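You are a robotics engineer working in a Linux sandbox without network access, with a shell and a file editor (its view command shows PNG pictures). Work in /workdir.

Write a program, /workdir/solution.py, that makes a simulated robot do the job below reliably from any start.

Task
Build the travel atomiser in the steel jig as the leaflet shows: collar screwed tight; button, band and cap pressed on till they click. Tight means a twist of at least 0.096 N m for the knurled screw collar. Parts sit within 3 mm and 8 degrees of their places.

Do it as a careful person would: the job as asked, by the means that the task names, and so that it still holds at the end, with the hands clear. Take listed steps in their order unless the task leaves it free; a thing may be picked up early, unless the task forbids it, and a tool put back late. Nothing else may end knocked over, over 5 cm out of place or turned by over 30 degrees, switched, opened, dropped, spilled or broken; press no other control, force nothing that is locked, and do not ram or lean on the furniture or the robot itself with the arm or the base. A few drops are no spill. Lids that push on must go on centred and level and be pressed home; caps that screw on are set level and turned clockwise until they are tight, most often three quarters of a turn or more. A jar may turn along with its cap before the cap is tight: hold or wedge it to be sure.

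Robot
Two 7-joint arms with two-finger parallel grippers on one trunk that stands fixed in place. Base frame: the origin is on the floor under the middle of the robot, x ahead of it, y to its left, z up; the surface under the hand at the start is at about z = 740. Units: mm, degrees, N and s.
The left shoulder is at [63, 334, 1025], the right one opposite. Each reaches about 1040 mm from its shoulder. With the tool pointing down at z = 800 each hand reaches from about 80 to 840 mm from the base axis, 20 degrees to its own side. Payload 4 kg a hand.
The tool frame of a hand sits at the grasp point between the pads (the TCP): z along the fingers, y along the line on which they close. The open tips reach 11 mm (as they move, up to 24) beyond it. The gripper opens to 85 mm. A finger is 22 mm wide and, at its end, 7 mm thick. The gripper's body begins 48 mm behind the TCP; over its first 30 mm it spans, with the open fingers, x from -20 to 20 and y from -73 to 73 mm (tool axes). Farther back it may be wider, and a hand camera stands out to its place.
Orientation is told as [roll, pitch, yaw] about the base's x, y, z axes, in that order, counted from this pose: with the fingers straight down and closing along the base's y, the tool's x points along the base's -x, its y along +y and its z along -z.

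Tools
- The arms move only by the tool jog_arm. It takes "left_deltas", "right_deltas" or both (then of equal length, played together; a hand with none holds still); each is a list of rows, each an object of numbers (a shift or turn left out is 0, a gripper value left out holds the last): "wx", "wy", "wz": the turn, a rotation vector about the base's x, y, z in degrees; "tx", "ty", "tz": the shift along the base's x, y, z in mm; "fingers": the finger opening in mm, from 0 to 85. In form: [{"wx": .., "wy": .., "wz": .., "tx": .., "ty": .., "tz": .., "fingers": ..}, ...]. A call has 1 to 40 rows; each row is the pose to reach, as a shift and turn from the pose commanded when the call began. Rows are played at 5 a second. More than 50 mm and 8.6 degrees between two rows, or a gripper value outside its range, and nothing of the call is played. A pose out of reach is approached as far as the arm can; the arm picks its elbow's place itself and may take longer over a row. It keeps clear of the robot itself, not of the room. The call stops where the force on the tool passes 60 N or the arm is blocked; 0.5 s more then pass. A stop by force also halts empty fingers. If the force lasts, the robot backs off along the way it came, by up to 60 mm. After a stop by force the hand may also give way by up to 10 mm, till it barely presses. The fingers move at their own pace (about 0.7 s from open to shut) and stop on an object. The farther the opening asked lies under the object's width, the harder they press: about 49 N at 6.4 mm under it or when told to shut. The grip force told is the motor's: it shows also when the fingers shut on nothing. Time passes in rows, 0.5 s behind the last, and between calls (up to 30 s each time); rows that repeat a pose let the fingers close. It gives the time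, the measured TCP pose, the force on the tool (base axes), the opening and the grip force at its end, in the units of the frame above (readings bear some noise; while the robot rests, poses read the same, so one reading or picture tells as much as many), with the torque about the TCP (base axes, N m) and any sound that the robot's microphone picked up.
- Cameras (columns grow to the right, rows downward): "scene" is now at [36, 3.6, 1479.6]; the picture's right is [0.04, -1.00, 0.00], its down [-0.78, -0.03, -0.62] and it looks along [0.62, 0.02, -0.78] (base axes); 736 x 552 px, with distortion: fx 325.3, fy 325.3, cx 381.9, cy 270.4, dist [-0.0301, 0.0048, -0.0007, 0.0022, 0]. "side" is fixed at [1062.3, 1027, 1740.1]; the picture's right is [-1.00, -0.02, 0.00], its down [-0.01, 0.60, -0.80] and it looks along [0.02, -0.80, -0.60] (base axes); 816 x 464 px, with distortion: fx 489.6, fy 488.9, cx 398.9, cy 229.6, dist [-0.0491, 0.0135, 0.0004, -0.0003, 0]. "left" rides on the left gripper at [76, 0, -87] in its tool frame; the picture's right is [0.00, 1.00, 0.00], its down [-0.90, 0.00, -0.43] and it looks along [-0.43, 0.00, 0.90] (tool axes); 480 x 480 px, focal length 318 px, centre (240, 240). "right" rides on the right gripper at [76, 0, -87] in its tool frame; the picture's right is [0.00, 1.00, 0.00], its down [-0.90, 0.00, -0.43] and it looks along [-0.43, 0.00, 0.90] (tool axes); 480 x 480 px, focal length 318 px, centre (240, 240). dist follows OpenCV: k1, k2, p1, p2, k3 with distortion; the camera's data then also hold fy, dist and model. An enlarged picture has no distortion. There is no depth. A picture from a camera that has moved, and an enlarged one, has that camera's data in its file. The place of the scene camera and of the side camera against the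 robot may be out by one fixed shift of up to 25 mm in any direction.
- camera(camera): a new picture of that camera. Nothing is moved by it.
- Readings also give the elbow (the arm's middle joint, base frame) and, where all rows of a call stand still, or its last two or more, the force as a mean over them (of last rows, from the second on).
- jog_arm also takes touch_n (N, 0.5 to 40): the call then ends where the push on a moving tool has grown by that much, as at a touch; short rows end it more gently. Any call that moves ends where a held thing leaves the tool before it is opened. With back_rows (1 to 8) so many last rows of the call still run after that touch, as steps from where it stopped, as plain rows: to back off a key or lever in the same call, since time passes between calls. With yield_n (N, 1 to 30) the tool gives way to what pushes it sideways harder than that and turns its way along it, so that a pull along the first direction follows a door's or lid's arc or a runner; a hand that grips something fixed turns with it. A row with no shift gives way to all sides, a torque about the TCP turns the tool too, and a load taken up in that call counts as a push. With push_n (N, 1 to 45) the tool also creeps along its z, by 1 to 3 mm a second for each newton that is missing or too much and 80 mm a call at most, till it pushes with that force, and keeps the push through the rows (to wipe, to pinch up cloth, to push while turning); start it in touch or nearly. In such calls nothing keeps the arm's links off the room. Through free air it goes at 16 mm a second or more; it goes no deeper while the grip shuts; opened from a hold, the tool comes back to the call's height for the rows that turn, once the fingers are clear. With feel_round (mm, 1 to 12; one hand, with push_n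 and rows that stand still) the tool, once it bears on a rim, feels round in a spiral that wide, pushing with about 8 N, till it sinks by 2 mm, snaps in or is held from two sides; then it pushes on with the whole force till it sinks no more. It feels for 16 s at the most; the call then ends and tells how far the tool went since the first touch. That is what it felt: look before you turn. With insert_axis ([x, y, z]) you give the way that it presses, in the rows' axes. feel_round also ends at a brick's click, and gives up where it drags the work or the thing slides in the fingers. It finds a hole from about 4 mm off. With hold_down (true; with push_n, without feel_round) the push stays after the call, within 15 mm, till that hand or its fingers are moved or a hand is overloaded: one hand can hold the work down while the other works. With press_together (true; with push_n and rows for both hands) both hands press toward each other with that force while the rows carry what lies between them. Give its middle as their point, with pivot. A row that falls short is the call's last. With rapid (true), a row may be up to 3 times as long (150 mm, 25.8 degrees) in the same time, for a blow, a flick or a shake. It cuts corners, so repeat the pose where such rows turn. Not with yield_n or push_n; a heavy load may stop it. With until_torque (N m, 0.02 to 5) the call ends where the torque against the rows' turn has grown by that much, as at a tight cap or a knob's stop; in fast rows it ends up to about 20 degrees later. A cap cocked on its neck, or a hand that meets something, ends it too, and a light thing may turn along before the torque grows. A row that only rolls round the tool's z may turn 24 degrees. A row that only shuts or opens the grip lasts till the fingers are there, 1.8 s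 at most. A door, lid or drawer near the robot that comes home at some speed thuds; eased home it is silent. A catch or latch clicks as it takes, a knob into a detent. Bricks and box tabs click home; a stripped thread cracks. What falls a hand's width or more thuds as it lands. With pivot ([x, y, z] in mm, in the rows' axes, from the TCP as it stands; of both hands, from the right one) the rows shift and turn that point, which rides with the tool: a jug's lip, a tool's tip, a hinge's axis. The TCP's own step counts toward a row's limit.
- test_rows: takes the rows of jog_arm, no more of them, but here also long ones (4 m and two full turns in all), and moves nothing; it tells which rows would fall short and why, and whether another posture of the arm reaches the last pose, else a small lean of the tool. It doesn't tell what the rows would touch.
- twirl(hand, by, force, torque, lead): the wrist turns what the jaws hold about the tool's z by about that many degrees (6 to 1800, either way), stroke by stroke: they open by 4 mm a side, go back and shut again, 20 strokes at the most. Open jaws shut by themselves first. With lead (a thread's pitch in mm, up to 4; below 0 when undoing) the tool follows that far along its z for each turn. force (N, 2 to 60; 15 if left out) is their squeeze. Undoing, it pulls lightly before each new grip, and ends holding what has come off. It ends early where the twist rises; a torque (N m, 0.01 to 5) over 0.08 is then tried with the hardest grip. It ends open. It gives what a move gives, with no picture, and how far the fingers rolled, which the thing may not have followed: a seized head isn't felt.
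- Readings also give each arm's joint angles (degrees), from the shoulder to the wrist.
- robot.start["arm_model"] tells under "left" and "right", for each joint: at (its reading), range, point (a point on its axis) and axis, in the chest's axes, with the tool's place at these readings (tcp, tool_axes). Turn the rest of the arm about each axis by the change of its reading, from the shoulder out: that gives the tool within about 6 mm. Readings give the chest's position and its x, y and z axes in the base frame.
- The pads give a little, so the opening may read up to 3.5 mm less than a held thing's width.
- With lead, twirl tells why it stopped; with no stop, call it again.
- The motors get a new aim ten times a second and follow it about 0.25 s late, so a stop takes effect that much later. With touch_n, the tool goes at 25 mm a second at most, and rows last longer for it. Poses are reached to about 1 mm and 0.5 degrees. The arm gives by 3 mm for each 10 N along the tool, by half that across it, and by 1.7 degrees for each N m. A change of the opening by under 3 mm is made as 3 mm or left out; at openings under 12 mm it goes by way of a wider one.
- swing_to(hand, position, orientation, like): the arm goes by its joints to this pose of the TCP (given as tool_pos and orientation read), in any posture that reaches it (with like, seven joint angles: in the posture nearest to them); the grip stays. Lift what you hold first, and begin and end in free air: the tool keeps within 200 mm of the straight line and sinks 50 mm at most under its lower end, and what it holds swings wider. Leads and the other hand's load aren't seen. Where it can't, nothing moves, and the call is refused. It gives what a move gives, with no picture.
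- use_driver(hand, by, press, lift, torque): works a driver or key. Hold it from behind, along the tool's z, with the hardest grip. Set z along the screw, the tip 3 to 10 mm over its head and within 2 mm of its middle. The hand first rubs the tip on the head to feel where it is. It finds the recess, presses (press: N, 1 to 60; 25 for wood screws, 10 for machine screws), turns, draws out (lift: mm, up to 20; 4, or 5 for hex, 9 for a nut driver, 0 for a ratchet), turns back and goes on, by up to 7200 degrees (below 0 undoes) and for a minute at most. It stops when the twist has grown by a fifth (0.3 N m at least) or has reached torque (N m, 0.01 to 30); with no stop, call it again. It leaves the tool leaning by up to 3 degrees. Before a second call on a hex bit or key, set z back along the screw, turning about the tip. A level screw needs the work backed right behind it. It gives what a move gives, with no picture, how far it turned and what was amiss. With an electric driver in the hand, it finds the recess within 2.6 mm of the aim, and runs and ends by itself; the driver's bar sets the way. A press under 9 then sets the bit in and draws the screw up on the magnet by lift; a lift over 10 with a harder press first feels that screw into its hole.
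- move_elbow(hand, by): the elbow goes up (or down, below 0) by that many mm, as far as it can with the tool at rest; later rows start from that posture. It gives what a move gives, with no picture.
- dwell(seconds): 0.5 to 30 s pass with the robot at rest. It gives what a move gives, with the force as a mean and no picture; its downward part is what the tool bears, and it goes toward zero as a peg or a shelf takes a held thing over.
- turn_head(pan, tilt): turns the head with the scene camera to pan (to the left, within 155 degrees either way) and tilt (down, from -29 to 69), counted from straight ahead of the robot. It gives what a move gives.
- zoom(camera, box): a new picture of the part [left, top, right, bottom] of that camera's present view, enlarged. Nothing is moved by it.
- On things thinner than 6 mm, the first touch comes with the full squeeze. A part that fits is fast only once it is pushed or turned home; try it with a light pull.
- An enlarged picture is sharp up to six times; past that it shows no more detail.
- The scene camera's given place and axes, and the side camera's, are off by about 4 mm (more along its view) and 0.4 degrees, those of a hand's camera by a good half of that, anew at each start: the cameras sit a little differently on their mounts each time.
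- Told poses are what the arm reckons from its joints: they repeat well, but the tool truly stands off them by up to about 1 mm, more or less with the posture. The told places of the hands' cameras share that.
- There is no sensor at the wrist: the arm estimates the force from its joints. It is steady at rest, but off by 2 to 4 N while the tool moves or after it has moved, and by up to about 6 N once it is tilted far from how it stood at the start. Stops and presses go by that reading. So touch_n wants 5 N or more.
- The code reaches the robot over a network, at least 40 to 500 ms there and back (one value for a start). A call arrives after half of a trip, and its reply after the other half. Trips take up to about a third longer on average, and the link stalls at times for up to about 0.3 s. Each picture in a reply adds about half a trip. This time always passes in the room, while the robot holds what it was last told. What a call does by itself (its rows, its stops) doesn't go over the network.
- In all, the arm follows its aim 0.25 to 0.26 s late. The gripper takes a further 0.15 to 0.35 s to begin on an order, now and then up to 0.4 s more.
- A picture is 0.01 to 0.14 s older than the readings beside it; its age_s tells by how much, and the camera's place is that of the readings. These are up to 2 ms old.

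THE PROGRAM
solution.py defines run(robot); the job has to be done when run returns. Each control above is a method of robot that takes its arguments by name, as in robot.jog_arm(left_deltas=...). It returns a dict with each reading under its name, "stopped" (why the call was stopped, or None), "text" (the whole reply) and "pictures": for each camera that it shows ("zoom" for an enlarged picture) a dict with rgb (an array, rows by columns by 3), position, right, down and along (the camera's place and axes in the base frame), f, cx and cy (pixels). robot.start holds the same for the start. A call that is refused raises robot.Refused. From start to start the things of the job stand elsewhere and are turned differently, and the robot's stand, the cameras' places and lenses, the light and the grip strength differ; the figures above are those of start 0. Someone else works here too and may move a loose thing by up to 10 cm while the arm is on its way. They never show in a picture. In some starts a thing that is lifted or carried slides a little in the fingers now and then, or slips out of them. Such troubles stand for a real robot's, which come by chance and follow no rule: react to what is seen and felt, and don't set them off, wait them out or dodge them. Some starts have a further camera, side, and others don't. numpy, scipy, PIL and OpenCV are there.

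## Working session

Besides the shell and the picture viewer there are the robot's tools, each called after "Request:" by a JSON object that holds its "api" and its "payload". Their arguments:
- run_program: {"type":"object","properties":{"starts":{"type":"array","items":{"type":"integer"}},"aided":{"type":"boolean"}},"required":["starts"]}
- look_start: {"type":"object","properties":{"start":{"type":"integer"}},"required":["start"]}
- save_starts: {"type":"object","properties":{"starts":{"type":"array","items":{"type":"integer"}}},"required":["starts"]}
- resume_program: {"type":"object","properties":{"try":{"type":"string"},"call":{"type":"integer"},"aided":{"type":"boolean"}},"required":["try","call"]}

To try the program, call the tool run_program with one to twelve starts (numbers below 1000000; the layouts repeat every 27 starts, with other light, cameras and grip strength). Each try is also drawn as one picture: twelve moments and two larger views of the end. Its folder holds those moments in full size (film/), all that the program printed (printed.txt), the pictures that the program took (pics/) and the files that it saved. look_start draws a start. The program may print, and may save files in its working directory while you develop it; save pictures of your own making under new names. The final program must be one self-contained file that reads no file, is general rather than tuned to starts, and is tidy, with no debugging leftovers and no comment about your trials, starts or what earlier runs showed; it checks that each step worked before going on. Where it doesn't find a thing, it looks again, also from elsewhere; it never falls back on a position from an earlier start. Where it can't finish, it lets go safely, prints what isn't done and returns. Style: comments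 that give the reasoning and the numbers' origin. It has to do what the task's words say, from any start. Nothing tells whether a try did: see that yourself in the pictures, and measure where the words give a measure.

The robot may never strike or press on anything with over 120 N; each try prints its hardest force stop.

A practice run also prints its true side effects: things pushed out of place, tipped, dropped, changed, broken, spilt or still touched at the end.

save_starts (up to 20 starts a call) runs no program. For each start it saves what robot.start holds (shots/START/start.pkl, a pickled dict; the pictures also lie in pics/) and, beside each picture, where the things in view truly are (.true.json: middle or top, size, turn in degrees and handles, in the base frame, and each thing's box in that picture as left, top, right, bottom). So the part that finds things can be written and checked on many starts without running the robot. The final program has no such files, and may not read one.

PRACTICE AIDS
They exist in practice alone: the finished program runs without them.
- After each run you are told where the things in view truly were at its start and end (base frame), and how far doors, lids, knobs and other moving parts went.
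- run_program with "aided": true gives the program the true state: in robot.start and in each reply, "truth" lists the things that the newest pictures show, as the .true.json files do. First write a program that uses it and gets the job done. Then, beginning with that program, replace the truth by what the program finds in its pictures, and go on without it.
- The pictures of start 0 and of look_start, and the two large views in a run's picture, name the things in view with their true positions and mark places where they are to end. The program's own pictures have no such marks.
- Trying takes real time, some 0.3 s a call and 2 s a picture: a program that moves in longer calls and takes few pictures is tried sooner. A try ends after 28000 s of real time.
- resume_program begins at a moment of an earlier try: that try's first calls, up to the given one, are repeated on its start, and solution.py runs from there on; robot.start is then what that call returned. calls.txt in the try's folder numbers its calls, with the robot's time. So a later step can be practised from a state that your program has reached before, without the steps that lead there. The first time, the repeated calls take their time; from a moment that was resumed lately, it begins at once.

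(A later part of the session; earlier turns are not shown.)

```bash
cd /workdir && cat src/f_plan.py
```

```text
# ---------------------------------------------------------------------------------------------
# Planning: grasps, viewpoints and the ways between them. Costs have no unit; 1 is a nuisance.
# ---------------------------------------------------------------------------------------------

PLAY = 3.0      # between each open pad and the part; the last look places a part to about 1 mm
STROKE = 105    # degrees; a tool that leans to reach the collar cannot go much farther round it
HANDLING = 2.5  # the cost of setting a part down on the way and taking it up again
HOPELESS = 15.0     # that of a pose from which no way on is known
PITCHES = np.array([0, 4, 8, 12, 16, 22, 30, 40, 50, 60, 70, 80, 90, 120, 135])

# A grasp is the tool's pose in the part's frame; the start and the goal are the part's poses.
Plan = namedtuple("Plan", "cost arm width grasp start goal", defaults=[None] * 5)


def under_pads(part, grasps):
    """Points of the part's wall, and which of them the pads cover. A round wall touches on a line."""
    across = np.arange(1 - part.width / 2, part.width / 2, 2) if part.solid.square else [0]
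    wall = grid(across, [0], np.arange(part.wall[0] + 0.25, part.wall[1], 0.5))
    x, _, z = np.moveaxis(place(inv(grasps), wall), -1, 0)
    return wall, (abs(x) < PAD_HALF - 0.5) & (z < tip(part.width) - 0.3) & (z > tip(part.width) - PAD_LONG + 3)


def pitch_of(grasps):
    return np.degrees(np.arctan2(grasps[..., 0, 2], -grasps[..., 2, 2])).round()


def hold_costs(part, grasps):
    """The cost of how each grasp holds the part; infinite where it cannot."""
    # How much of the wall the pads cover, 16 mm of its length being plenty.
    wall, covered = under_pads(part, grasps)
    cover = np.minimum(covered.sum(1) / (2 * min(np.ptp(part.wall), 16) * (10 if part.solid.square else 1)), 1)
    lever = norm(covered @ wall / np.maximum(covered.sum(1), 1)[:, None] - part.solid.middle, axis=1)

    # The pads must stay 1.5 mm from a step in the wall, and the rest of the hand off the part.
    balls = hand_balls(part.width)
    gap = np.min([part.solid.distance(place(grasps, balls[:, :3]) + dz * Z) for dz in (-1.5, 1.5)], 0) - balls[:, 3]

    # Seen from straight over its top, a part shows little of how it is tilted in the fingers.
    end_on = angle(place(grasps, HAND_CAMERA[None, :3, 3])[:, 0] - part.solid.middle, Z) < 15
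    cost = 4 * (1 - cover) ** 2 + (lever / 60) ** 2 + 0.4 * end_on
    cost += 3 * np.maximum(3.5 - covered.sum(1) / 2, 0)     # soft rubber pops out of a grip under 3.5 mm deep
    return np.where((gap.min(1) > -0.3) & (cover > 0.33), cost, np.inf)


@cache
def side_grasps(part):
    """The grasps of a part by its wall, the cheapest first: the jaws' width, the grasps, their costs.

    The jaws close across the part's axis. The fingers come from its top or pitch away from
    there, so that a part that lies can be stood up; beyond 90 degrees they can only turn it over.
    """
    low, high = part.wall
    heights = np.union1d(np.linspace(low + 1, high - 1, int(np.clip((high - low) / 2, 7, 12))), [max(high - 4.5, low + 1)])
    aside, pitch, height, depth = grid([0, -3.5, 3.5, -7, 7, -9, 9], np.union1d(PITCHES, -PITCHES), heights,
                                       [0.8, 3, 6, 10, 15, 21]).T
    axes = DOWN @ turn(np.outer(pitch, Y))
    offsets = np.stack([aside, 0 * aside, depth - tip(part.width)], 1)
    poses = frame(axes, np.outer(height, Z) + (axes @ offsets[..., None])[..., 0])
    cell = min((high - low) / 14 + 0.15, 2)
    _, distinct = np.unique(np.c_[pitch, np.round(poses[:, :3, 3] / cell)], axis=0, return_index=True)
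    poses, pitch, aside = poses[distinct], pitch[distinct], aside[distinct]
    cost = (pitch / 50) ** 2 + (aside / 7) ** 2 + in_batches(partial(hold_costs, part), poses)
    order = np.argsort(cost)[:np.isfinite(cost).sum()]
    return part.width, poses[order], cost[order]


def best_of_each_pitch(grasps, costs, count):
    """The indices of the cheapest possible grasps at each pitch."""
    order = np.argsort(costs)[:np.isfinite(costs).sum()]
    return [i for pitch in np.union1d(PITCHES, -PITCHES) for i in order[pitch_of(grasps[order]) == pitch][:count]]


def end_grasps(part):
    """Grasps of a part by its two ends, which can only serve to lay it down elsewhere."""
    length = part.solid.top
    roll, flip, depth = grid(np.arange(0, 90, 15) if part.solid.square else [0], [-90, 90], [0.7, 1.3]).T
    axes = turn(np.outer(roll, Z)) @ turn(np.outer(flip, X))
    poses = frame(axes, part.solid.middle - (tip(length) - depth * part.solid.half)[:, None] * axes[:, :, 2])
    return length, poses, np.full(len(poses), 4.0)


def lift_for(part):
    """A lift that takes the fingers clear over the part, or the part out of its post."""
    return float(np.clip(part.solid.top + 20, 30, 65))


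def jaws(width, squeeze):
    """The hand's balls at both ends of its stroke: shut on a part, and round it with play."""
    return np.vstack([hand_balls(width - squeeze / 2)[:PAD_BALLS], hand_balls(width + 2 * PLAY)])


def loaded_hand(arm):
    """The balls of the hand as it is now, with what it holds."""
    if not arm.part:
        return hand_balls(arm.width)
    hull = place(arm.part_pose, arm.part.sketch.hull)
    return np.vstack([hand_balls(arm.width), np.c_[hull, np.zeros(len(hull))]])


def gaps(bench, arm, tools, balls, things, forearms=None):
    """The least gap round the hand and forearm at each tool pose.

    Balls far behind the finger tips must keep up to 10 mm more, as they swing wider.
    """
    forearms = arm.posture(tools)[1] if forearms is None else forearms
    wrists = tools[:, :3, 3] - WRIST * tools[:, :3, 2]
    links = wrists[:, None] - forearms[:, None] * np.c_[[60, 120, 180, 240, 300]]
    radii = np.r_[balls[:, 3] + np.clip(-balls[:, 2] / 15, 0, 10), [60, 60, 60, 65, 70]]
    return bench.clearance(np.concatenate([place(tools, balls[:, :3]), links], 1), things, radii).min(1)


def way_out(tools):
    """The direction, nearest to straight up, in which the open pads slide off what they hold."""
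    closing = tools[..., :3, 1]
    return unit(Z - closing * closing[..., 2:])


def reach_costs(bench, arm, tools, balls, lift, things):
    """The cost of bringing the hand to each tool pose from `lift` mm above, and back."""
    out = way_out(tools)
    cost = np.maximum(arm.strain(tools), arm.strain(shift(lift * out) @ tools))
    cost[(tools[..., 2, 2] > 0.1) | (out[..., 2] < 0.7)] = np.inf
    for height, wanted in ((0, 7), (lift, 15), (0.15 * lift, 7), (0.35 * lift, 7), (0.65 * lift, 7)):
        open_ = np.isfinite(cost)
        if open_.any():
            gap = in_batches(partial(gaps, bench, arm, balls=balls, things=things), shift(height * out[open_]) @ tools[open_])
            cost[open_] += np.where(gap > 0.6, 0.5 * np.maximum(1 - gap / wanted, 0) ** 2, np.inf)
    return cost


def headroom(bench, part):
    """How far over its resting place in the jig a part clears what is built, by 8 mm."""
    return bench.stack_top + 8 - part.seat - part.proud


def lift_in_jig(bench, part):
    return max(headroom(bench, part) + 10, lift_for(part))


def free_spots(bench, part):
    """Up to four places on the board, well apart, with room round them and in easy reach."""
    room = place(bench.board, grid(np.arange(-75, 76, 15), np.arange(-180, 181, 20), [0]))
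    gap = np.min([norm((room - place(at, solid.middle))[:, :2], axis=1) - solid.radius
                  for solid, at in bench.things(but=part)], 0) - part.solid.radius
    worth = np.minimum(gap, 45) - 0.1 * abs(room[:, 0] - 640) - 0.03 * abs(room[:, 1])
    spots = []
    for i in np.argsort(-worth):
        if gap[i] > 5 and len(spots) < 4 and all(norm(room[i] - spot) > 70 for spot in spots):
            spots.append(room[i])
    return np.reshape(spots, (-1, 1, 3))


def prospects(bench, arms, part, lying, standing):
    """For each lying pose of a part, the cost of going on from there: into the jig, or onto its foot."""
    width, grasps, costs = side_grasps(part)
    balls, things = jaws(width, part.squeeze), bench.things(but=part)
    depth = -np.sign(-pitch_of(grasps))[:, None] * place(grasps, balls[:, :3])[..., 0] + balls[:, 3]
    off_ground = (depth.max(1) < part.solid.half - 1) & (abs(pitch_of(grasps)) <= 90)
    grasps, costs = grasps[off_ground], costs[off_ground]
    seats = bench.jig @ shift((part.seat + part.proud) * Z) @ spin([0, 90, 180, 270])
    best = np.full(len(lying), HOPELESS)
    for arm in arms:
        onward = reach_costs(bench, arm, seats @ grasps[:, None], balls, lift_in_jig(bench, part), things).min(1)
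        if len(standing):
            stood = reach_costs(bench, arm, standing @ grasps[:, None], balls, lift_for(part), things).min(1)
            onward = np.minimum(onward, stood + HANDLING + 1)
        for i in best_of_each_pitch(grasps, costs + onward, 3):
            tools = lying[:, None] @ spin([0, 180]) @ grasps[i]
            best = np.minimum(best, costs[i] + onward[i] + reach_costs(bench, arm, tools, balls, lift_for(part), things).min(1))
    return best


def set_down_poses(bench, arms, part):
    """Poses on the board for the part, standing or lying, and the cost of going on from each."""
    spots, level = shift(free_spots(bench, part)), attitudes(part, True)
    standing = spots @ spin(np.arange(0, 360 * (part is not PUMP), 30))
    lying = (spots @ level[level[:, 2, 2] == 0][::3]).reshape(-1, 4, 4)
    costs = np.repeat(prospects(bench, arms, part, lying, standing[:2, ::3].reshape(-1, 4, 4)), 4)
    lying = (lying[:, None] @ spin([0, 90, 180, 270])).reshape(-1, 4, 4)
    standing = standing.reshape(-1, 4, 4)
    return np.vstack([standing, lying]), HANDLING + np.r_[np.ones(len(standing)), costs]


def staleness(bench, tools):
    """The cost of taking a part much as it was taken before in the same place, since that came to nothing."""
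    return sum(1.5 * np.exp(-(norm((tools - T)[..., :3, 3], axis=-1) / 30) ** 2
                            - (norm((tools - T)[..., :3, :3], axis=(-2, -1)) / 0.5) ** 2)     # 0.5 is 20 degrees
               for T in bench.tried)


def best_move(bench, arms, part, kind, goals, extra, lift):
    """The cheapest way to bring a part to one of the goals, by a grasp of the given kind."""
    width, grasps, costs = kind
    starts, things, balls = bench.loose[part] @ part.twins, bench.things(but=part), jaws(width, part.squeeze)
    best = Plan(np.inf)
    for batch, arm in product(np.array_split(np.arange(len(costs)), len(costs) // 50 + 1), arms):
        if costs[batch[0]] + extra.min() < best.cost:
            tools = starts @ grasps[batch, None]
            taking = costs[batch, None] + staleness(bench, tools) + reach_costs(bench, arm, tools, balls, lift_for(part), things)
            for i in np.argsort(taking.min(1))[:max(1200 // len(goals), 3)]:
                if taking[i].min() + extra.min() < best.cost:
                    total = taking[i].min() + extra + reach_costs(bench, arm, goals @ grasps[batch[i]], balls, lift, things)
                    if total.min() < best.cost:
                        best = Plan(total.min(), arm, width, grasps[batch[i]], starts[taking[i].argmin()], goals[total.argmin()])
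    return best


def plan_into_jig(bench, arms, part):
    goals = bench.jig @ shift((part.seat + part.proud) * Z) @ part.spins
    return best_move(bench, arms, part, side_grasps(part), goals, np.zeros(1), lift_in_jig(bench, part))


def plan_aside(bench, arms, part):
    """The best way to move a part to a free place. If the fingers would meet the board before
    the part does, as when a small one is turned over, it is let fall the last few mm."""
    goals, extra = set_down_poses(bench, arms, part)
    kinds = [side_grasps(part)]
    if part.solid.top + 2 * PLAY < WIDE_OPEN and part is not PUMP:
        kinds.append(end_grasps(part))
    for fall in (0, 5, 10) if len(goals) else ():
        best = min((best_move(bench, arms, part, kind, shift(fall * Z) @ goals, extra, lift_for(part)) for kind in kinds),
                   key=lambda plan: plan.cost)
        if np.isfinite(best.cost):
            return best
    return Plan(np.inf)


def tip_presses(part):
    """The jaws' opening, tool poses and costs for pressing on a part's top with the finger tips:
    shut on a closed top, or else on both sides of its ring.

    The band ends flush with the case's rim, which the tips must miss. There is most room for that
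    on its corners: they reach from 20.9 to 26.2 mm from the axis.

    A short part cocks until it lies flat under the tips, and jams beyond 6 degrees. So the tool
    leans as little as the arm's reach allows; where it must lean more, the tips' lower edge goes
    over the part's middle.
    """
    opening, yaw = {CASE: (24.0, 0), BAND: (44.0, 45)}.get(part, (0.0, 0))
    leans = np.array([0, 2, 4, 5, 5.5, 8, 12, 16, 22, 30])
    leans = np.union1d(leans, -leans)
    axes = DOWN @ turn(np.outer(leans, Y))
    on_edge = abs(leans) > 6
    bearing = np.outer(np.where(on_edge, PAD_HALF, 4) * np.sign(-axes[:, 2, 0].round(6)), X) + tip(opening) * Z
    costs = abs(leans) / 4 + np.clip(abs(leans) - 5, 0, 1)
    return opening, spin(yaw) @ frame(axes, part.solid.top * Z - (axes @ bearing[..., None])[..., 0]), costs


def press_lift(bench, part, by_wall):
    """How far over its pressing pose the hand has its tips 12 mm clear of what is built."""
    return bench.stack_top + 12 - bench.built[part][2, 3] - (part.wall[0] if by_wall else part.solid.top)


def plan_press(bench, arms, part, by_wall):
    """The best way to press a part down, with the finger tips or holding it by its wall."""
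    opening, grasps, costs = tip_presses(part)
    if by_wall:
        width, grasps, costs = side_grasps(part)
        few = best_of_each_pitch(grasps, costs, 4)
        opening, grasps, costs = width + 2 * PLAY, grasps[few], costs[few]
    grasps = spin(np.arange(0, 360, 90 if part.solid.square and opening else 15))[:, None] @ grasps
    tools = bench.jig @ shift((bench.built[part][2, 3] + (-2 if by_wall else 2)) * Z) @ grasps
    plans = []
    for arm in arms:
        cost = costs + reach_costs(bench, arm, tools, hand_balls(opening), press_lift(bench, part, by_wall), bench.things(but=part))
        best = np.unravel_index(cost.argmin(), cost.shape)
        plans.append(Plan(cost[best], arm, opening, grasps[best]))
    return min(plans, key=lambda plan: plan.cost)


def plan_stroke(bench, arms):
    """The best grasp of the collar from which the hand can turn it clockwise by a whole stroke."""
    width, grasps, costs = side_grasps(COLLAR)
    over_foot = place(grasps, hand_balls(width)[:PAD_BALLS, :3])[..., 2].min(1) > 1
    few = best_of_each_pitch(grasps, np.where(over_foot, costs, np.inf), 4)
    grasps, costs, plans = grasps[few], costs[few], []
    at = bench.jig @ shift(COLLAR.seat * Z)
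    for arm in arms:
        each = np.max([reach_costs(bench, arm, shift(up * Z) @ at @ COLLAR.spins @ grasps[:, None], jaws(width, 0),
                                   lift_for(COLLAR), bench.things(but=COLLAR)) for up in (0, COLLAR.proud)], 0)
        cost = np.max([np.roll(each, k, 1) for k in range(STROKE // 15 + 1)], 0) + costs[:, None]
        grasp, start = np.unravel_index(cost.argmin(), cost.shape)
        plans.append(Plan(cost[grasp, start], arm, width, grasps[grasp], COLLAR.spins[start]))
    return min(plans, key=lambda plan: plan.cost)


def sight(tool, opening, points, things):
    """The share of the points that the hand's camera would see from this tool pose."""
    camera = tool @ HAND_CAMERA
    rays = place(inv(camera), points)
    seen = (abs(rays[:, :2]) < 0.9 * HAND_SIZE / 2 / HAND_F * rays[:, 2:]).all(1)
    balls = hand_balls(opening)
    balls = balls[balls[:, 2] > -70]
    passing = norm(np.cross(unit(rays)[:, None], place(inv(HAND_CAMERA), balls[:, :3])), axis=-1)
    seen &= (passing > balls[:, 3] + 3).all(1)
    for solid, at in things:
        seen &= ~solid.hides(place(inv(at), points), place(inv(at), camera[:3, 3]))
    return seen.mean()


def viewpoint(bench, arm, points, toward, distance, but=None):
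    """A tool pose, if there is one, from which the camera sees the points well, and nearly from `toward`."""
    target = points.mean(0)
    sides = Wires.SIDES[(Wires.SIDES[:, 2] > 0.5) & (angle(Wires.SIDES, toward) < 40)]
    sides, azimuths = np.repeat(sides, 12, 0), np.tile(np.arange(0, 360, 30), len(sides))
    tools = looking(target + distance * sides, target, azimuths)
    turning = abs(arm.posture(tools)[3] - arm.posture(arm.aim)[3]) + angle(tools[:, :3, 2], arm.aim[:3, 2])
    cost = arm.strain(tools) + (angle(sides, toward) / 12) ** 2 + turning / 200 + (angle(tools[:, :3, 2], -Z) / 45) ** 2
    cost[gaps(bench, arm, tools, hand_balls(WIDE_OPEN), bench.things()) < 20] = np.inf
    best = np.argsort(cost)[:min(np.isfinite(cost).sum(), 40)]
    if len(best):
        return tools[min(best, key=lambda i: cost[i] - 10 * sight(tools[i], WIDE_OPEN, points, bench.things(but)))]


def lookout(bench, arm, tool):
    """A tool pose near the given one from which the camera sees past the held part to its guide."""
    guide, at = bench.guide_of(arm.part)
    rim = place(at, guide.hull[guide.hull[:, 2] > guide.top - 12])
    aside = np.vstack([np.zeros(3)] + [far * spin(np.arange(0, 360, 30))[:, :3, 0] for far in (25, 40, 55)])
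    tools = shift(aside) @ tool
    cost = 0.1 * arm.strain(tools) + norm(aside, axis=1) / 200
    cost[gaps(bench, arm, tools, loaded_hand(arm), bench.things(but=arm.part)) < 5] = np.inf
    cost -= [sight(T, arm.width, rim, [(arm.part.solid, T @ arm.part_pose)]) for T in tools]
    return tools[cost.argmin()]


def routes(bench, arm, goal):
    """Clear ways to a tool pose, the best first: straight, or up, across and down. The way across
    is level if it can be; a wrist that is bent far cannot rise much before the tool has turned."""
    balls, things = loaded_hand(arm), bench.things(but=arm.part)
    ends = np.array([arm.aim, goal])
    tightest = min(gaps(bench, arm, ends, balls, things).min() - 2, 15)
    limit = max(REACH - 8, *norm(arm.posture(ends)[0], axis=1))
    heights = bench.board[2, 3] + np.array([0, 130, 170, 210, 250, 300, 350, 410])

    for choices in (np.c_[heights, heights], permutations(heights[1:], 2)):
        found = []
        for pair in choices:
            up, over = (shift(max(height - T[2, 3], 0) * Z) @ T for height, T in zip(pair, ends))
            # The arm lags by a row and would cut the corners, were they not repeated.
            rising = line(arm.aim, up, 150) + [up] if up[2, 3] > arm.aim[2, 3] else []
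            sinking = [over] + line(over, goal, 150) if over[2, 3] > goal[2, 3] else []
            path = arm.within_reach(rising + arm.across(up, over) + sinking, limit)
            fine = np.array([T for a, b in zip([arm.aim] + path, path) for T in line(a, b, 60)])
            gap = gaps(bench, arm, fine, balls, things)
            steps = norm(np.diff([T[:3, 3] for T in [arm.aim] + path], axis=0), axis=1)
            if gap.min() > tightest and steps.max() < 49 and np.isfinite(arm.strain(fine[3:])).all():
                found.append((len(path) + (np.maximum(30 - gap, 0) / 10).sum(), path))
        for _, path in sorted(found, key=lambda route: route[0])[:5]:
            if gaps(bench, arm, np.array(path), balls, things, arm.forearms(path)).min() > min(tightest, 3):
                yield path
            else: log("      elbow would hit")  #D
        log("      no level route")  #D
```

```bash
cd /workdir && cat src/e_bench.py
```

```text
# ---------------------------------------------------------------------------------------------
# Finding the board, the leaflet and the parts
# ---------------------------------------------------------------------------------------------

TABLE = 740.0       # as told; the pictures have the last word


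def scan(shape, poses, centres, shifts, views, slack, keep):
    """The best of the given poses round each centre, each under its best shift, and their support."""
    found, scores = [], []
    for centre in centres:
        drawn = shift(centre) @ poses
        score = sweep(shape, drawn, shifts, [view for view in views if view.shows(centre)], slack)
        best = np.argsort(-score.max(1))[:keep]
        found.append(shift(shifts[score[best].argmax(1)]) @ drawn[best])
        scores.append(score[best].max(1))
    order = np.argsort(-np.concatenate(scores))
    return np.concatenate(found)[order], np.concatenate(scores)[order]


def find_board(views):
    """The board's pose, from the jig's square and the board's outline round it."""
    centres = grid(np.arange(360, 961, 80), np.arange(-400, 401, 80), [TABLE + BOARD_THICK])
    shifts = grid(np.arange(-40, 40, 5), np.arange(-40, 40, 5), [0])
    jigs, _ = scan(JIG_SKETCH, spin(np.arange(0, 90, 6)), centres, shifts, views, 5.0, keep=1)
    jigs, _ = climb(JIG_SKETCH, jigs[:4], views, [3, 3, 3, 0, 0, 2], (5.0, 4.0))
    boards = (jigs[:, None] @ spin([0, 90, 180, 270]) @ inv(JIG_ON_BOARD)).reshape(-1, 4, 4)
    boards, scores = climb(BOARD, boards, views, [3, 3, 3, 0, 0, 1.5], (7.0, 5.0))
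    return boards[0], scores[0]


def find_pads(view):
    """Sets the camera's place on its hand by the open pads, and returns their edges if they show."""
    shifts = grid(np.arange(-7, 7.1, 1.0), np.arange(-7, 7.1, 1.0), np.arange(-10, 10.1, 1.5))
    tried = view.tool @ shift(shifts)
    pads, share, _ = fit(PADS, tried[support(PADS, tried, [view], 1.2).argmax()], [view], [5, 5, 5, 0, 0, 0], (0.8, 0.5, 0.3))
    if share < 0.7:
        return None
    seen = Sighting(view, PADS, pads, 0.3)
    view.arm.mount = inv(view.told) @ view.tool @ inv(pads) @ view.pose
    return seen


def calibrate(board, views, pads):
    """Finds how each hand camera really sits on its mount, and returns the board's true pose.

    The board is first fitted in every picture alone. The mounts and the one board pose that
    explain all these edges, and those of the pads, are then solved for.
    """
    seen = []
    for view in views:
        alone, _ = climb(BOARD, board[None], [view], [2, 2, 2, 0.3, 0.3, 0.4], (5.0, 3.0, 1.5))
        alone, share, _ = fit(BOARD, alone[0], [view], [9, 9, 9, 1, 1, 1])
        if share > 0.4:
            seen.append(Sighting(view, BOARD, alone, 0.5))
    level = frame(turn(heading(board) * Z), (*board[:2, 3], TABLE + BOARD_THICK))

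    def misses(x):
        for sighting, mount in zip(pads, x[6:].reshape(-1, 6)):
            sighting.view.arm.mount = frame(turn(mount[3:]), mount[:3])
        return np.concatenate([sighting.misses(nudged(level, x[:6], np.zeros(3))) for sighting in seen]
                              + [sighting.misses(sighting.view.tool) for sighting in pads])

    # A picture's edges share the arm's own error, about 0.4 mm, and count as four readings.
    # The pads' edges are free of it.
    weights = np.concatenate([4 * s.lengths * s.strengths / (s.lengths @ s.strengths) / error ** 2
                              for group, error in ((seen, 0.4), (pads, 0.05)) for s in group])
    doubt = np.array([50, 50, 4, 0.05, 0.05, 5] + [3, 3, 5, 0.3, 0.3, 0.3] * len(pads))
    x = np.zeros(len(doubt))
    for slack in (20, 5, 2, 2):
        x = least_misses(misses, weights, doubt, x, slack)
    misses(x)
    return nudged(level, x[:6], np.zeros(3))


def find_leaflet(board, views):
    """The leaflet's pose: it stands on the table, near a long side of the board and facing it."""
    views = [view.besides([(BOARD, board)], margin=10) for view in views]
    x, y, yaw, side = grid(np.arange(-280, -109, 8), np.arange(-200, 201, 10), np.arange(-24, 25, 2), [0, 180]).T
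    tried = board @ spin(side) @ frame(turn(np.outer(yaw, Z)), np.stack([x, y, np.full_like(x, -BOARD_THICK)], 1))
    scores = in_batches(partial(support, LEAFLET, views=views, slack=8.0), tried, 1000)
    poses, scores = climb(LEAFLET, tried[np.argsort(-scores)[:20]], views, [5, 6, 0, 0, 0, 1], (8.0, 5.0, 3.0, 2.0))
    return poses[0], scores[0]


class Bench:
    """Where everything is, as far as it has been seen."""

    def __init__(self, board, leaflet):
        self.board, self.leaflet = board, leaflet
        self.loose = {}     # the poses of the parts that lie about
        self.built = {}     # those of the parts in the jig, in the jig's frame
        self.mistaken = []  # parts and poses that a close look did not bear out
        self.tried = []     # the tool poses in which parts were taken

    @property
    def jig(self):
        return self.board @ JIG_ON_BOARD

    @property
    def stack_top(self):
        """The height of the unfinished atomiser over the jig's foot."""
        return max([JIG.top] + [at[2, 3] + part.solid.top for part, at in self.built.items()])

    def pose_of(self, part):
        return self.jig @ self.built[part] if part in self.built else self.loose.get(part)

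    def upright(self, part):
        """The pose of a part in the jig, without the tilt that its play allows."""
        return self.jig @ shift(self.built[part][:3, 3]) @ spin(heading(self.built[part]) * part.solid.square)

    def forget(self, part):
        self.loose.pop(part, None)
        self.built.pop(part, None)

    def put_in(self, part, pose):
        """Records a part as in the jig, by that one of its like poses which is turned least there."""
        alike = inv(self.jig) @ pose @ part.twins
        self.built[part] = alike[np.trace(alike, axis1=1, axis2=2).argmax()]

    def on_guide(self, part, poses):
        """In which poses the part that is due sits upright on its guide, be it home there or not."""
        if PARTS.index(part) != len(self.built) - (part in self.built):
            return np.zeros(len(poses), bool)
        at, (guide, guide_pose) = inv(self.jig) @ poses, self.guide_of(part)
        upright = abs(at[:, 2, 2]) if part.either_way_up else at[:, 2, 2]
        middle = place(at, part.solid.middle[None])[:, 0]
        foot = middle[:, 2] - part.solid.middle[2]
        rim = place(inv(self.jig) @ guide_pose, guide.top * Z)[2]
        return (upright > np.cos(np.radians(8))) & (norm(middle[:, :2], axis=1) < 5) & (part.seat - 8 < foot) & (foot < rim - 1.2)

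    def note(self, part, pose):
        """Records where a part is."""
        self.forget(part)
        if self.on_guide(part, pose[None])[0]:
            self.put_in(part, pose)
        elif part in POSTS and norm((pose - self.in_post(part))[:3, 3]) < 4 and angle(pose[:3, 2], Z) < 10:
            self.loose[part] = shift((*pose[:2, 3], self.in_post(part)[2, 3])) @ spin(heading(pose))
        else:
            self.loose[part] = pose

    def in_post(self, part):
        _, at, height = POSTS[part]
        return self.board @ at @ shift(height * Z)

    def guide_of(self, part):
        """The solid that the part must be centred on, and its pose."""
        return (part.guide.solid, self.jig @ self.built[part.guide]) if part.guide else (JIG, self.jig)

    def resting_pose(self, part, like):
        """The part on its guide and not yet pressed or screwed home, turned as nearly `like` a pose as fits."""
        at = self.guide_of(part)[1]
        yaw = heading(like) + (wrap(heading(at) - heading(like), 90) if part.solid.square else 0)
        return frame(turn(yaw * Z), (*at[:2, 3], self.jig[2, 3] + part.seat + part.proud))

    def stack(self, but=None):
        """The jig and what is built. That is taken to stand on the jig's axis, since it has play,
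        and yields to the hand within it."""
        return [(JIG, self.jig)] + [(part.solid, self.jig @ shift(at[2, 3] * Z))
                                    for part, at in self.built.items() if part is not but]

    def fixtures(self, but=None):
        return self.stack(but) + [(post, self.board @ at) for post, at, _ in POSTS.values()]

    def things(self, but=None):
        return self.fixtures(but) + [(part.solid, at) for part, at in self.loose.items() if part is not but]

    def ground(self, points):
        """The height of the table, the board or the jig under each point."""
        on_board = (abs(place(inv(self.board), points)[..., :2]) < BOARD_HALF).all(-1)
        on_jig = (abs(place(inv(self.jig), points)[..., :2]) < JIG.half).all(-1)
        return self.board[2, 3] + BOARD_THICK * (on_board - 1.0) + JIG.top * on_jig

    def to_leaflet(self, points):
        q = place(inv(self.leaflet), points)
        return np.maximum((q - LEAFLET_FOOT) @ LEAFLET_OUT,
                          box_distance(q, (-LEAFLET_DEEP, -LEAFLET_HALF, -50), (0, LEAFLET_HALF, LEAFLET_HIGH)))

    def clearance(self, points, things, radii=0.0):
        """The gap between balls and the table, board, leaflet or given things; exact up to 40 mm."""
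        q = place(inv(self.board), points)
        gap = np.min([q[..., 2] + BOARD_THICK, box_distance(q, (*-BOARD_HALF, -50), (*BOARD_HALF, 0)),
                      self.to_leaflet(points)], 0)
        for solid, at in things:
            offset = points - place(at, solid.middle)
            near = np.einsum("...i,...i", offset, offset) < (solid.radius + radii + 40) ** 2
            gap[near] = np.minimum(gap[near], solid.distance(place(inv(at), points[near])))
        return gap - radii

    def unrest(self, part, poses):
        """How far each pose floats over what could bear it, or is sunk into it."""
        gap = self.clearance(place(poses, part.sketch.hull), self.fixtures(but=part)).min(-1)
        return abs(gap) * ~self.on_guide(part, poses)

    def credit(self, part, seen, views):
        """What speaks for a fit: its share of edges, less up to 0.3 where the part would float or be
        sunk into something. Nothing does where the part's colour is lacking."""
        amiss = np.clip((self.unrest(part, seen.pose[None])[0] - 2.5) / 20, 0, 0.3)
        return has_its_colour(part, seen.pose, views) * (seen.share - amiss)

    def busy_places(self, views, known, colour):
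        """Places on the ground, 40 mm apart, round which the pictures show edges of no known thing."""
        points = place(self.board, grid(np.arange(-315, 320, 10), np.arange(-475, 480, 10), [0]))
        points[:, 2] = self.ground(points) + 12
        bodies = [place(at, solid.hull) for solid, at in known]
        bodies.append(place(self.leaflet, np.vstack([LEAFLET.points, LEAFLET.points * [1, 1, 0]])))
        rims = [place(self.board, CORNERS * [*BOARD_HALF, 0] - down * Z) for down in (0, BOARD_THICK)]
        busy, seen = np.zeros((2, len(points)))
        for view in views:
            unknown = view.free.astype(np.uint8)
            covers = [cv2.convexHull(view.pixel(body).astype(np.int32)) for body in bodies]
            for cover in covers:
                cv2.fillConvexPoly(unknown, cover, 0)
            shown = unknown[view.whole(view.pixel(points))]
            cv2.polylines(unknown, covers + [view.pixel(rim).astype(np.int32) for rim in rims], True, 0, 6)
            # The length of edge in a window of 36 mm, in window widths: even the button gives more than 1.
            window = int(36 * view.scale(self.board[:3, 3])) | 1
            edge = cv2.blur((view.edges.max(0) / 100) ** 2 * unknown * view.near(colour), (window, window)) * window
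            busy += shown * np.minimum(edge[view.whole(view.pixel(points))], 0.6)
            seen += shown
        busy = (busy / np.maximum(seen, 2) > 0.4) & (self.to_leaflet(points) > 3)
        cells = np.unique(np.floor(points[busy, :2] / 40), axis=0)
        return np.c_[(cells + 0.5) * 40, np.zeros(len(cells))]


@cache
def attitudes(part, level):
    """Poses of a part on the ground at the origin: the level ones, or all, about 14 degrees apart."""
    shape = part.sketch
    axes = np.vstack([[Z, -Z], turn(np.outer(np.arange(0, 360, 8), Z)) @ X]) if level else sphere(200)
    if part.either_way_up:
        axes = axes[axes @ [1e-3, 1e-4, 1] > 0]
    poses = []
    for axis in axes:
        side = unit(np.cross(Z, axis)) if abs(axis[2]) < 1 else Y
        rolls = np.arange(0, 90, 9 if level else 15) if shape.square and axis[2] != 0 else [0]
        poses += list(frame(np.stack([np.cross(side, axis), side, axis], 1)) @ spin(rolls))
    poses = np.array(poses)
    middles, lowest = place(poses, shape.middle[None])[:, 0], place(poses, shape.hull)[..., 2].min(1)
    return shift(-np.c_[middles[:, :2], lowest]) @ poses


def overlap(part, pose, other, other_pose):
    def pokes(a, A, b, B):
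        return b.solid.encloses(place(inv(B) @ A, np.vstack([a.sketch.hull, a.solid.middle]))).any()

    return pokes(part, pose, other, other_pose) or pokes(other, other_pose, part, pose)


def search(bench, part, places, views, level):
    """Some distinct poses round the given places in which the part may rest."""
    around = grid([-40, 0, 40], [-40, 0, 40], [0])
    centres = [p * [1, 1, 0] + z * Z for p in places for z in np.unique(bench.ground(p + around))]
    if len(bench.built) >= PARTS.index(part) and any(norm((p - bench.jig[:3, 3])[:2]) < 30 for p in places):
        centres += [place(bench.jig, z * Z) for z in np.arange(part.seat, bench.stack_top + 3, 4)]   # stuck half way
    if not centres:
        return []
    shifts = grid(np.arange(-20, 20, 3), np.arange(-20, 20, 3), [0])
    poses, _ = scan(part.sketch, attitudes(part, level), np.array(centres), shifts, views, 3.0, keep=3)
    poses = poses[bench.unrest(part, poses) < 6][:24]
    if not len(poses):
        return []

    def floating(poses):
        return 15 * np.maximum(bench.unrest(part, poses) - 1.5, 0) ** 2

    distinct = []
    for pose in climb(part.sketch, poses, views, [1.5, 1.5, 1.5, 4, 4, 4], (3.0, 2.0, 1.2), penalty=floating)[0]:
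        if sum(overlap(part, pose, part, other) for other in distinct) < 2:
            distinct.append(pose)
    return distinct[:8]


def has_its_colour(part, pose, views):
    """Whether the part's colour fills its outline, in a third of the pictures at least."""
    points = place(pose, 0.7 * part.sketch.hull + 0.3 * part.solid.middle)
    filled = [view.near(part.solid.colour, 0)[view.whole(view.pixel(points))].mean()
              for view in views if view.shows(points).any()]
    return bool(filled) and np.percentile(filled, 67) > 0.6


def share_out(options):
    """Gives each part one of its (share, pose) options, or none, so that no two are in one place.
    One good match counts for more than two poor ones."""
    drafts = [(0.0, {})]
    for part in sorted(options, key=lambda part: -max([share for share, _ in options[part]], default=0)):
        choices = []
        for share, pose in sorted(options[part], key=lambda option: -option[0]):
            if share > FAINT and not any(overlap(part, pose, part, better) for _, better in choices):
                choices.append((share, pose))
        drafts += [(worth + (share - FAINT) ** 2, {**chosen, part: (share, pose)})
                   for worth, chosen in drafts for share, pose in choices
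                   if not any(overlap(part, pose, other, at) for other, (_, at) in chosen.items())]
        drafts = sorted(drafts, key=lambda draft: -draft[0])[:50]
    return drafts[0][1]


# A part's true pose has 0.55 to 1 of its edges borne out. A chance match seldom has over 0.6, and
# the part itself in a wrong pose up to 0.75.
FAINT, PLAIN, SURE = 0.42, 0.64, 0.8


def find_parts(bench, views):
    """Finds the parts that are not in the jig. First come the places where they were or belong,
    then level poses all over the bench, and last, for those that are or come into doubt, all poses."""
    def ruled_out(part, pose):
        middle = place(pose, part.solid.middle)
        return any(part is wrong and norm(middle - place(at, part.solid.middle)) < 6 for wrong, at in bench.mistaken)

    def rated(part, poses, bonus=0.0):
        fits = [fit(part.solid, pose, views, [3, 3, 3, 6, 6, 6], others=bench.fixtures()) for pose in poses]
        return [(bench.credit(part, seen, views) + bonus, seen.pose) for seen in fits if not ruled_out(part, seen.pose)]

    views = [view.besides(bench.stack()) for view in views]
    options, searched = {}, set()
    for part in PARTS[len(bench.built):]:
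        expected = [bench.loose[part]] if part in bench.loose else []
        if part in POSTS:
            expected.append(bench.in_post(part))
        options[part] = rated(part, expected, bonus=0.1)
    for level in (True, False, False):
        plain = {part: pose for part, (share, pose) in share_out(options).items() if share > PLAIN}
        known = bench.fixtures() + [(part.solid, pose) for part, pose in plain.items()]
        busy = cache(partial(bench.busy_places, views, known))
        for part in options:
            if part not in plain and (part, level) not in searched:
                searched.add((part, level))
                places = [*busy(part.solid.colour), *place(bench.jig, grid([-40, 0, 40], [-40, 0, 40], [0]))]
                options[part] += rated(part, search(bench, part, places, views, level))
    bench.loose = {part: pose for part, (_, pose) in share_out(options).items()}
    return options  #D
```

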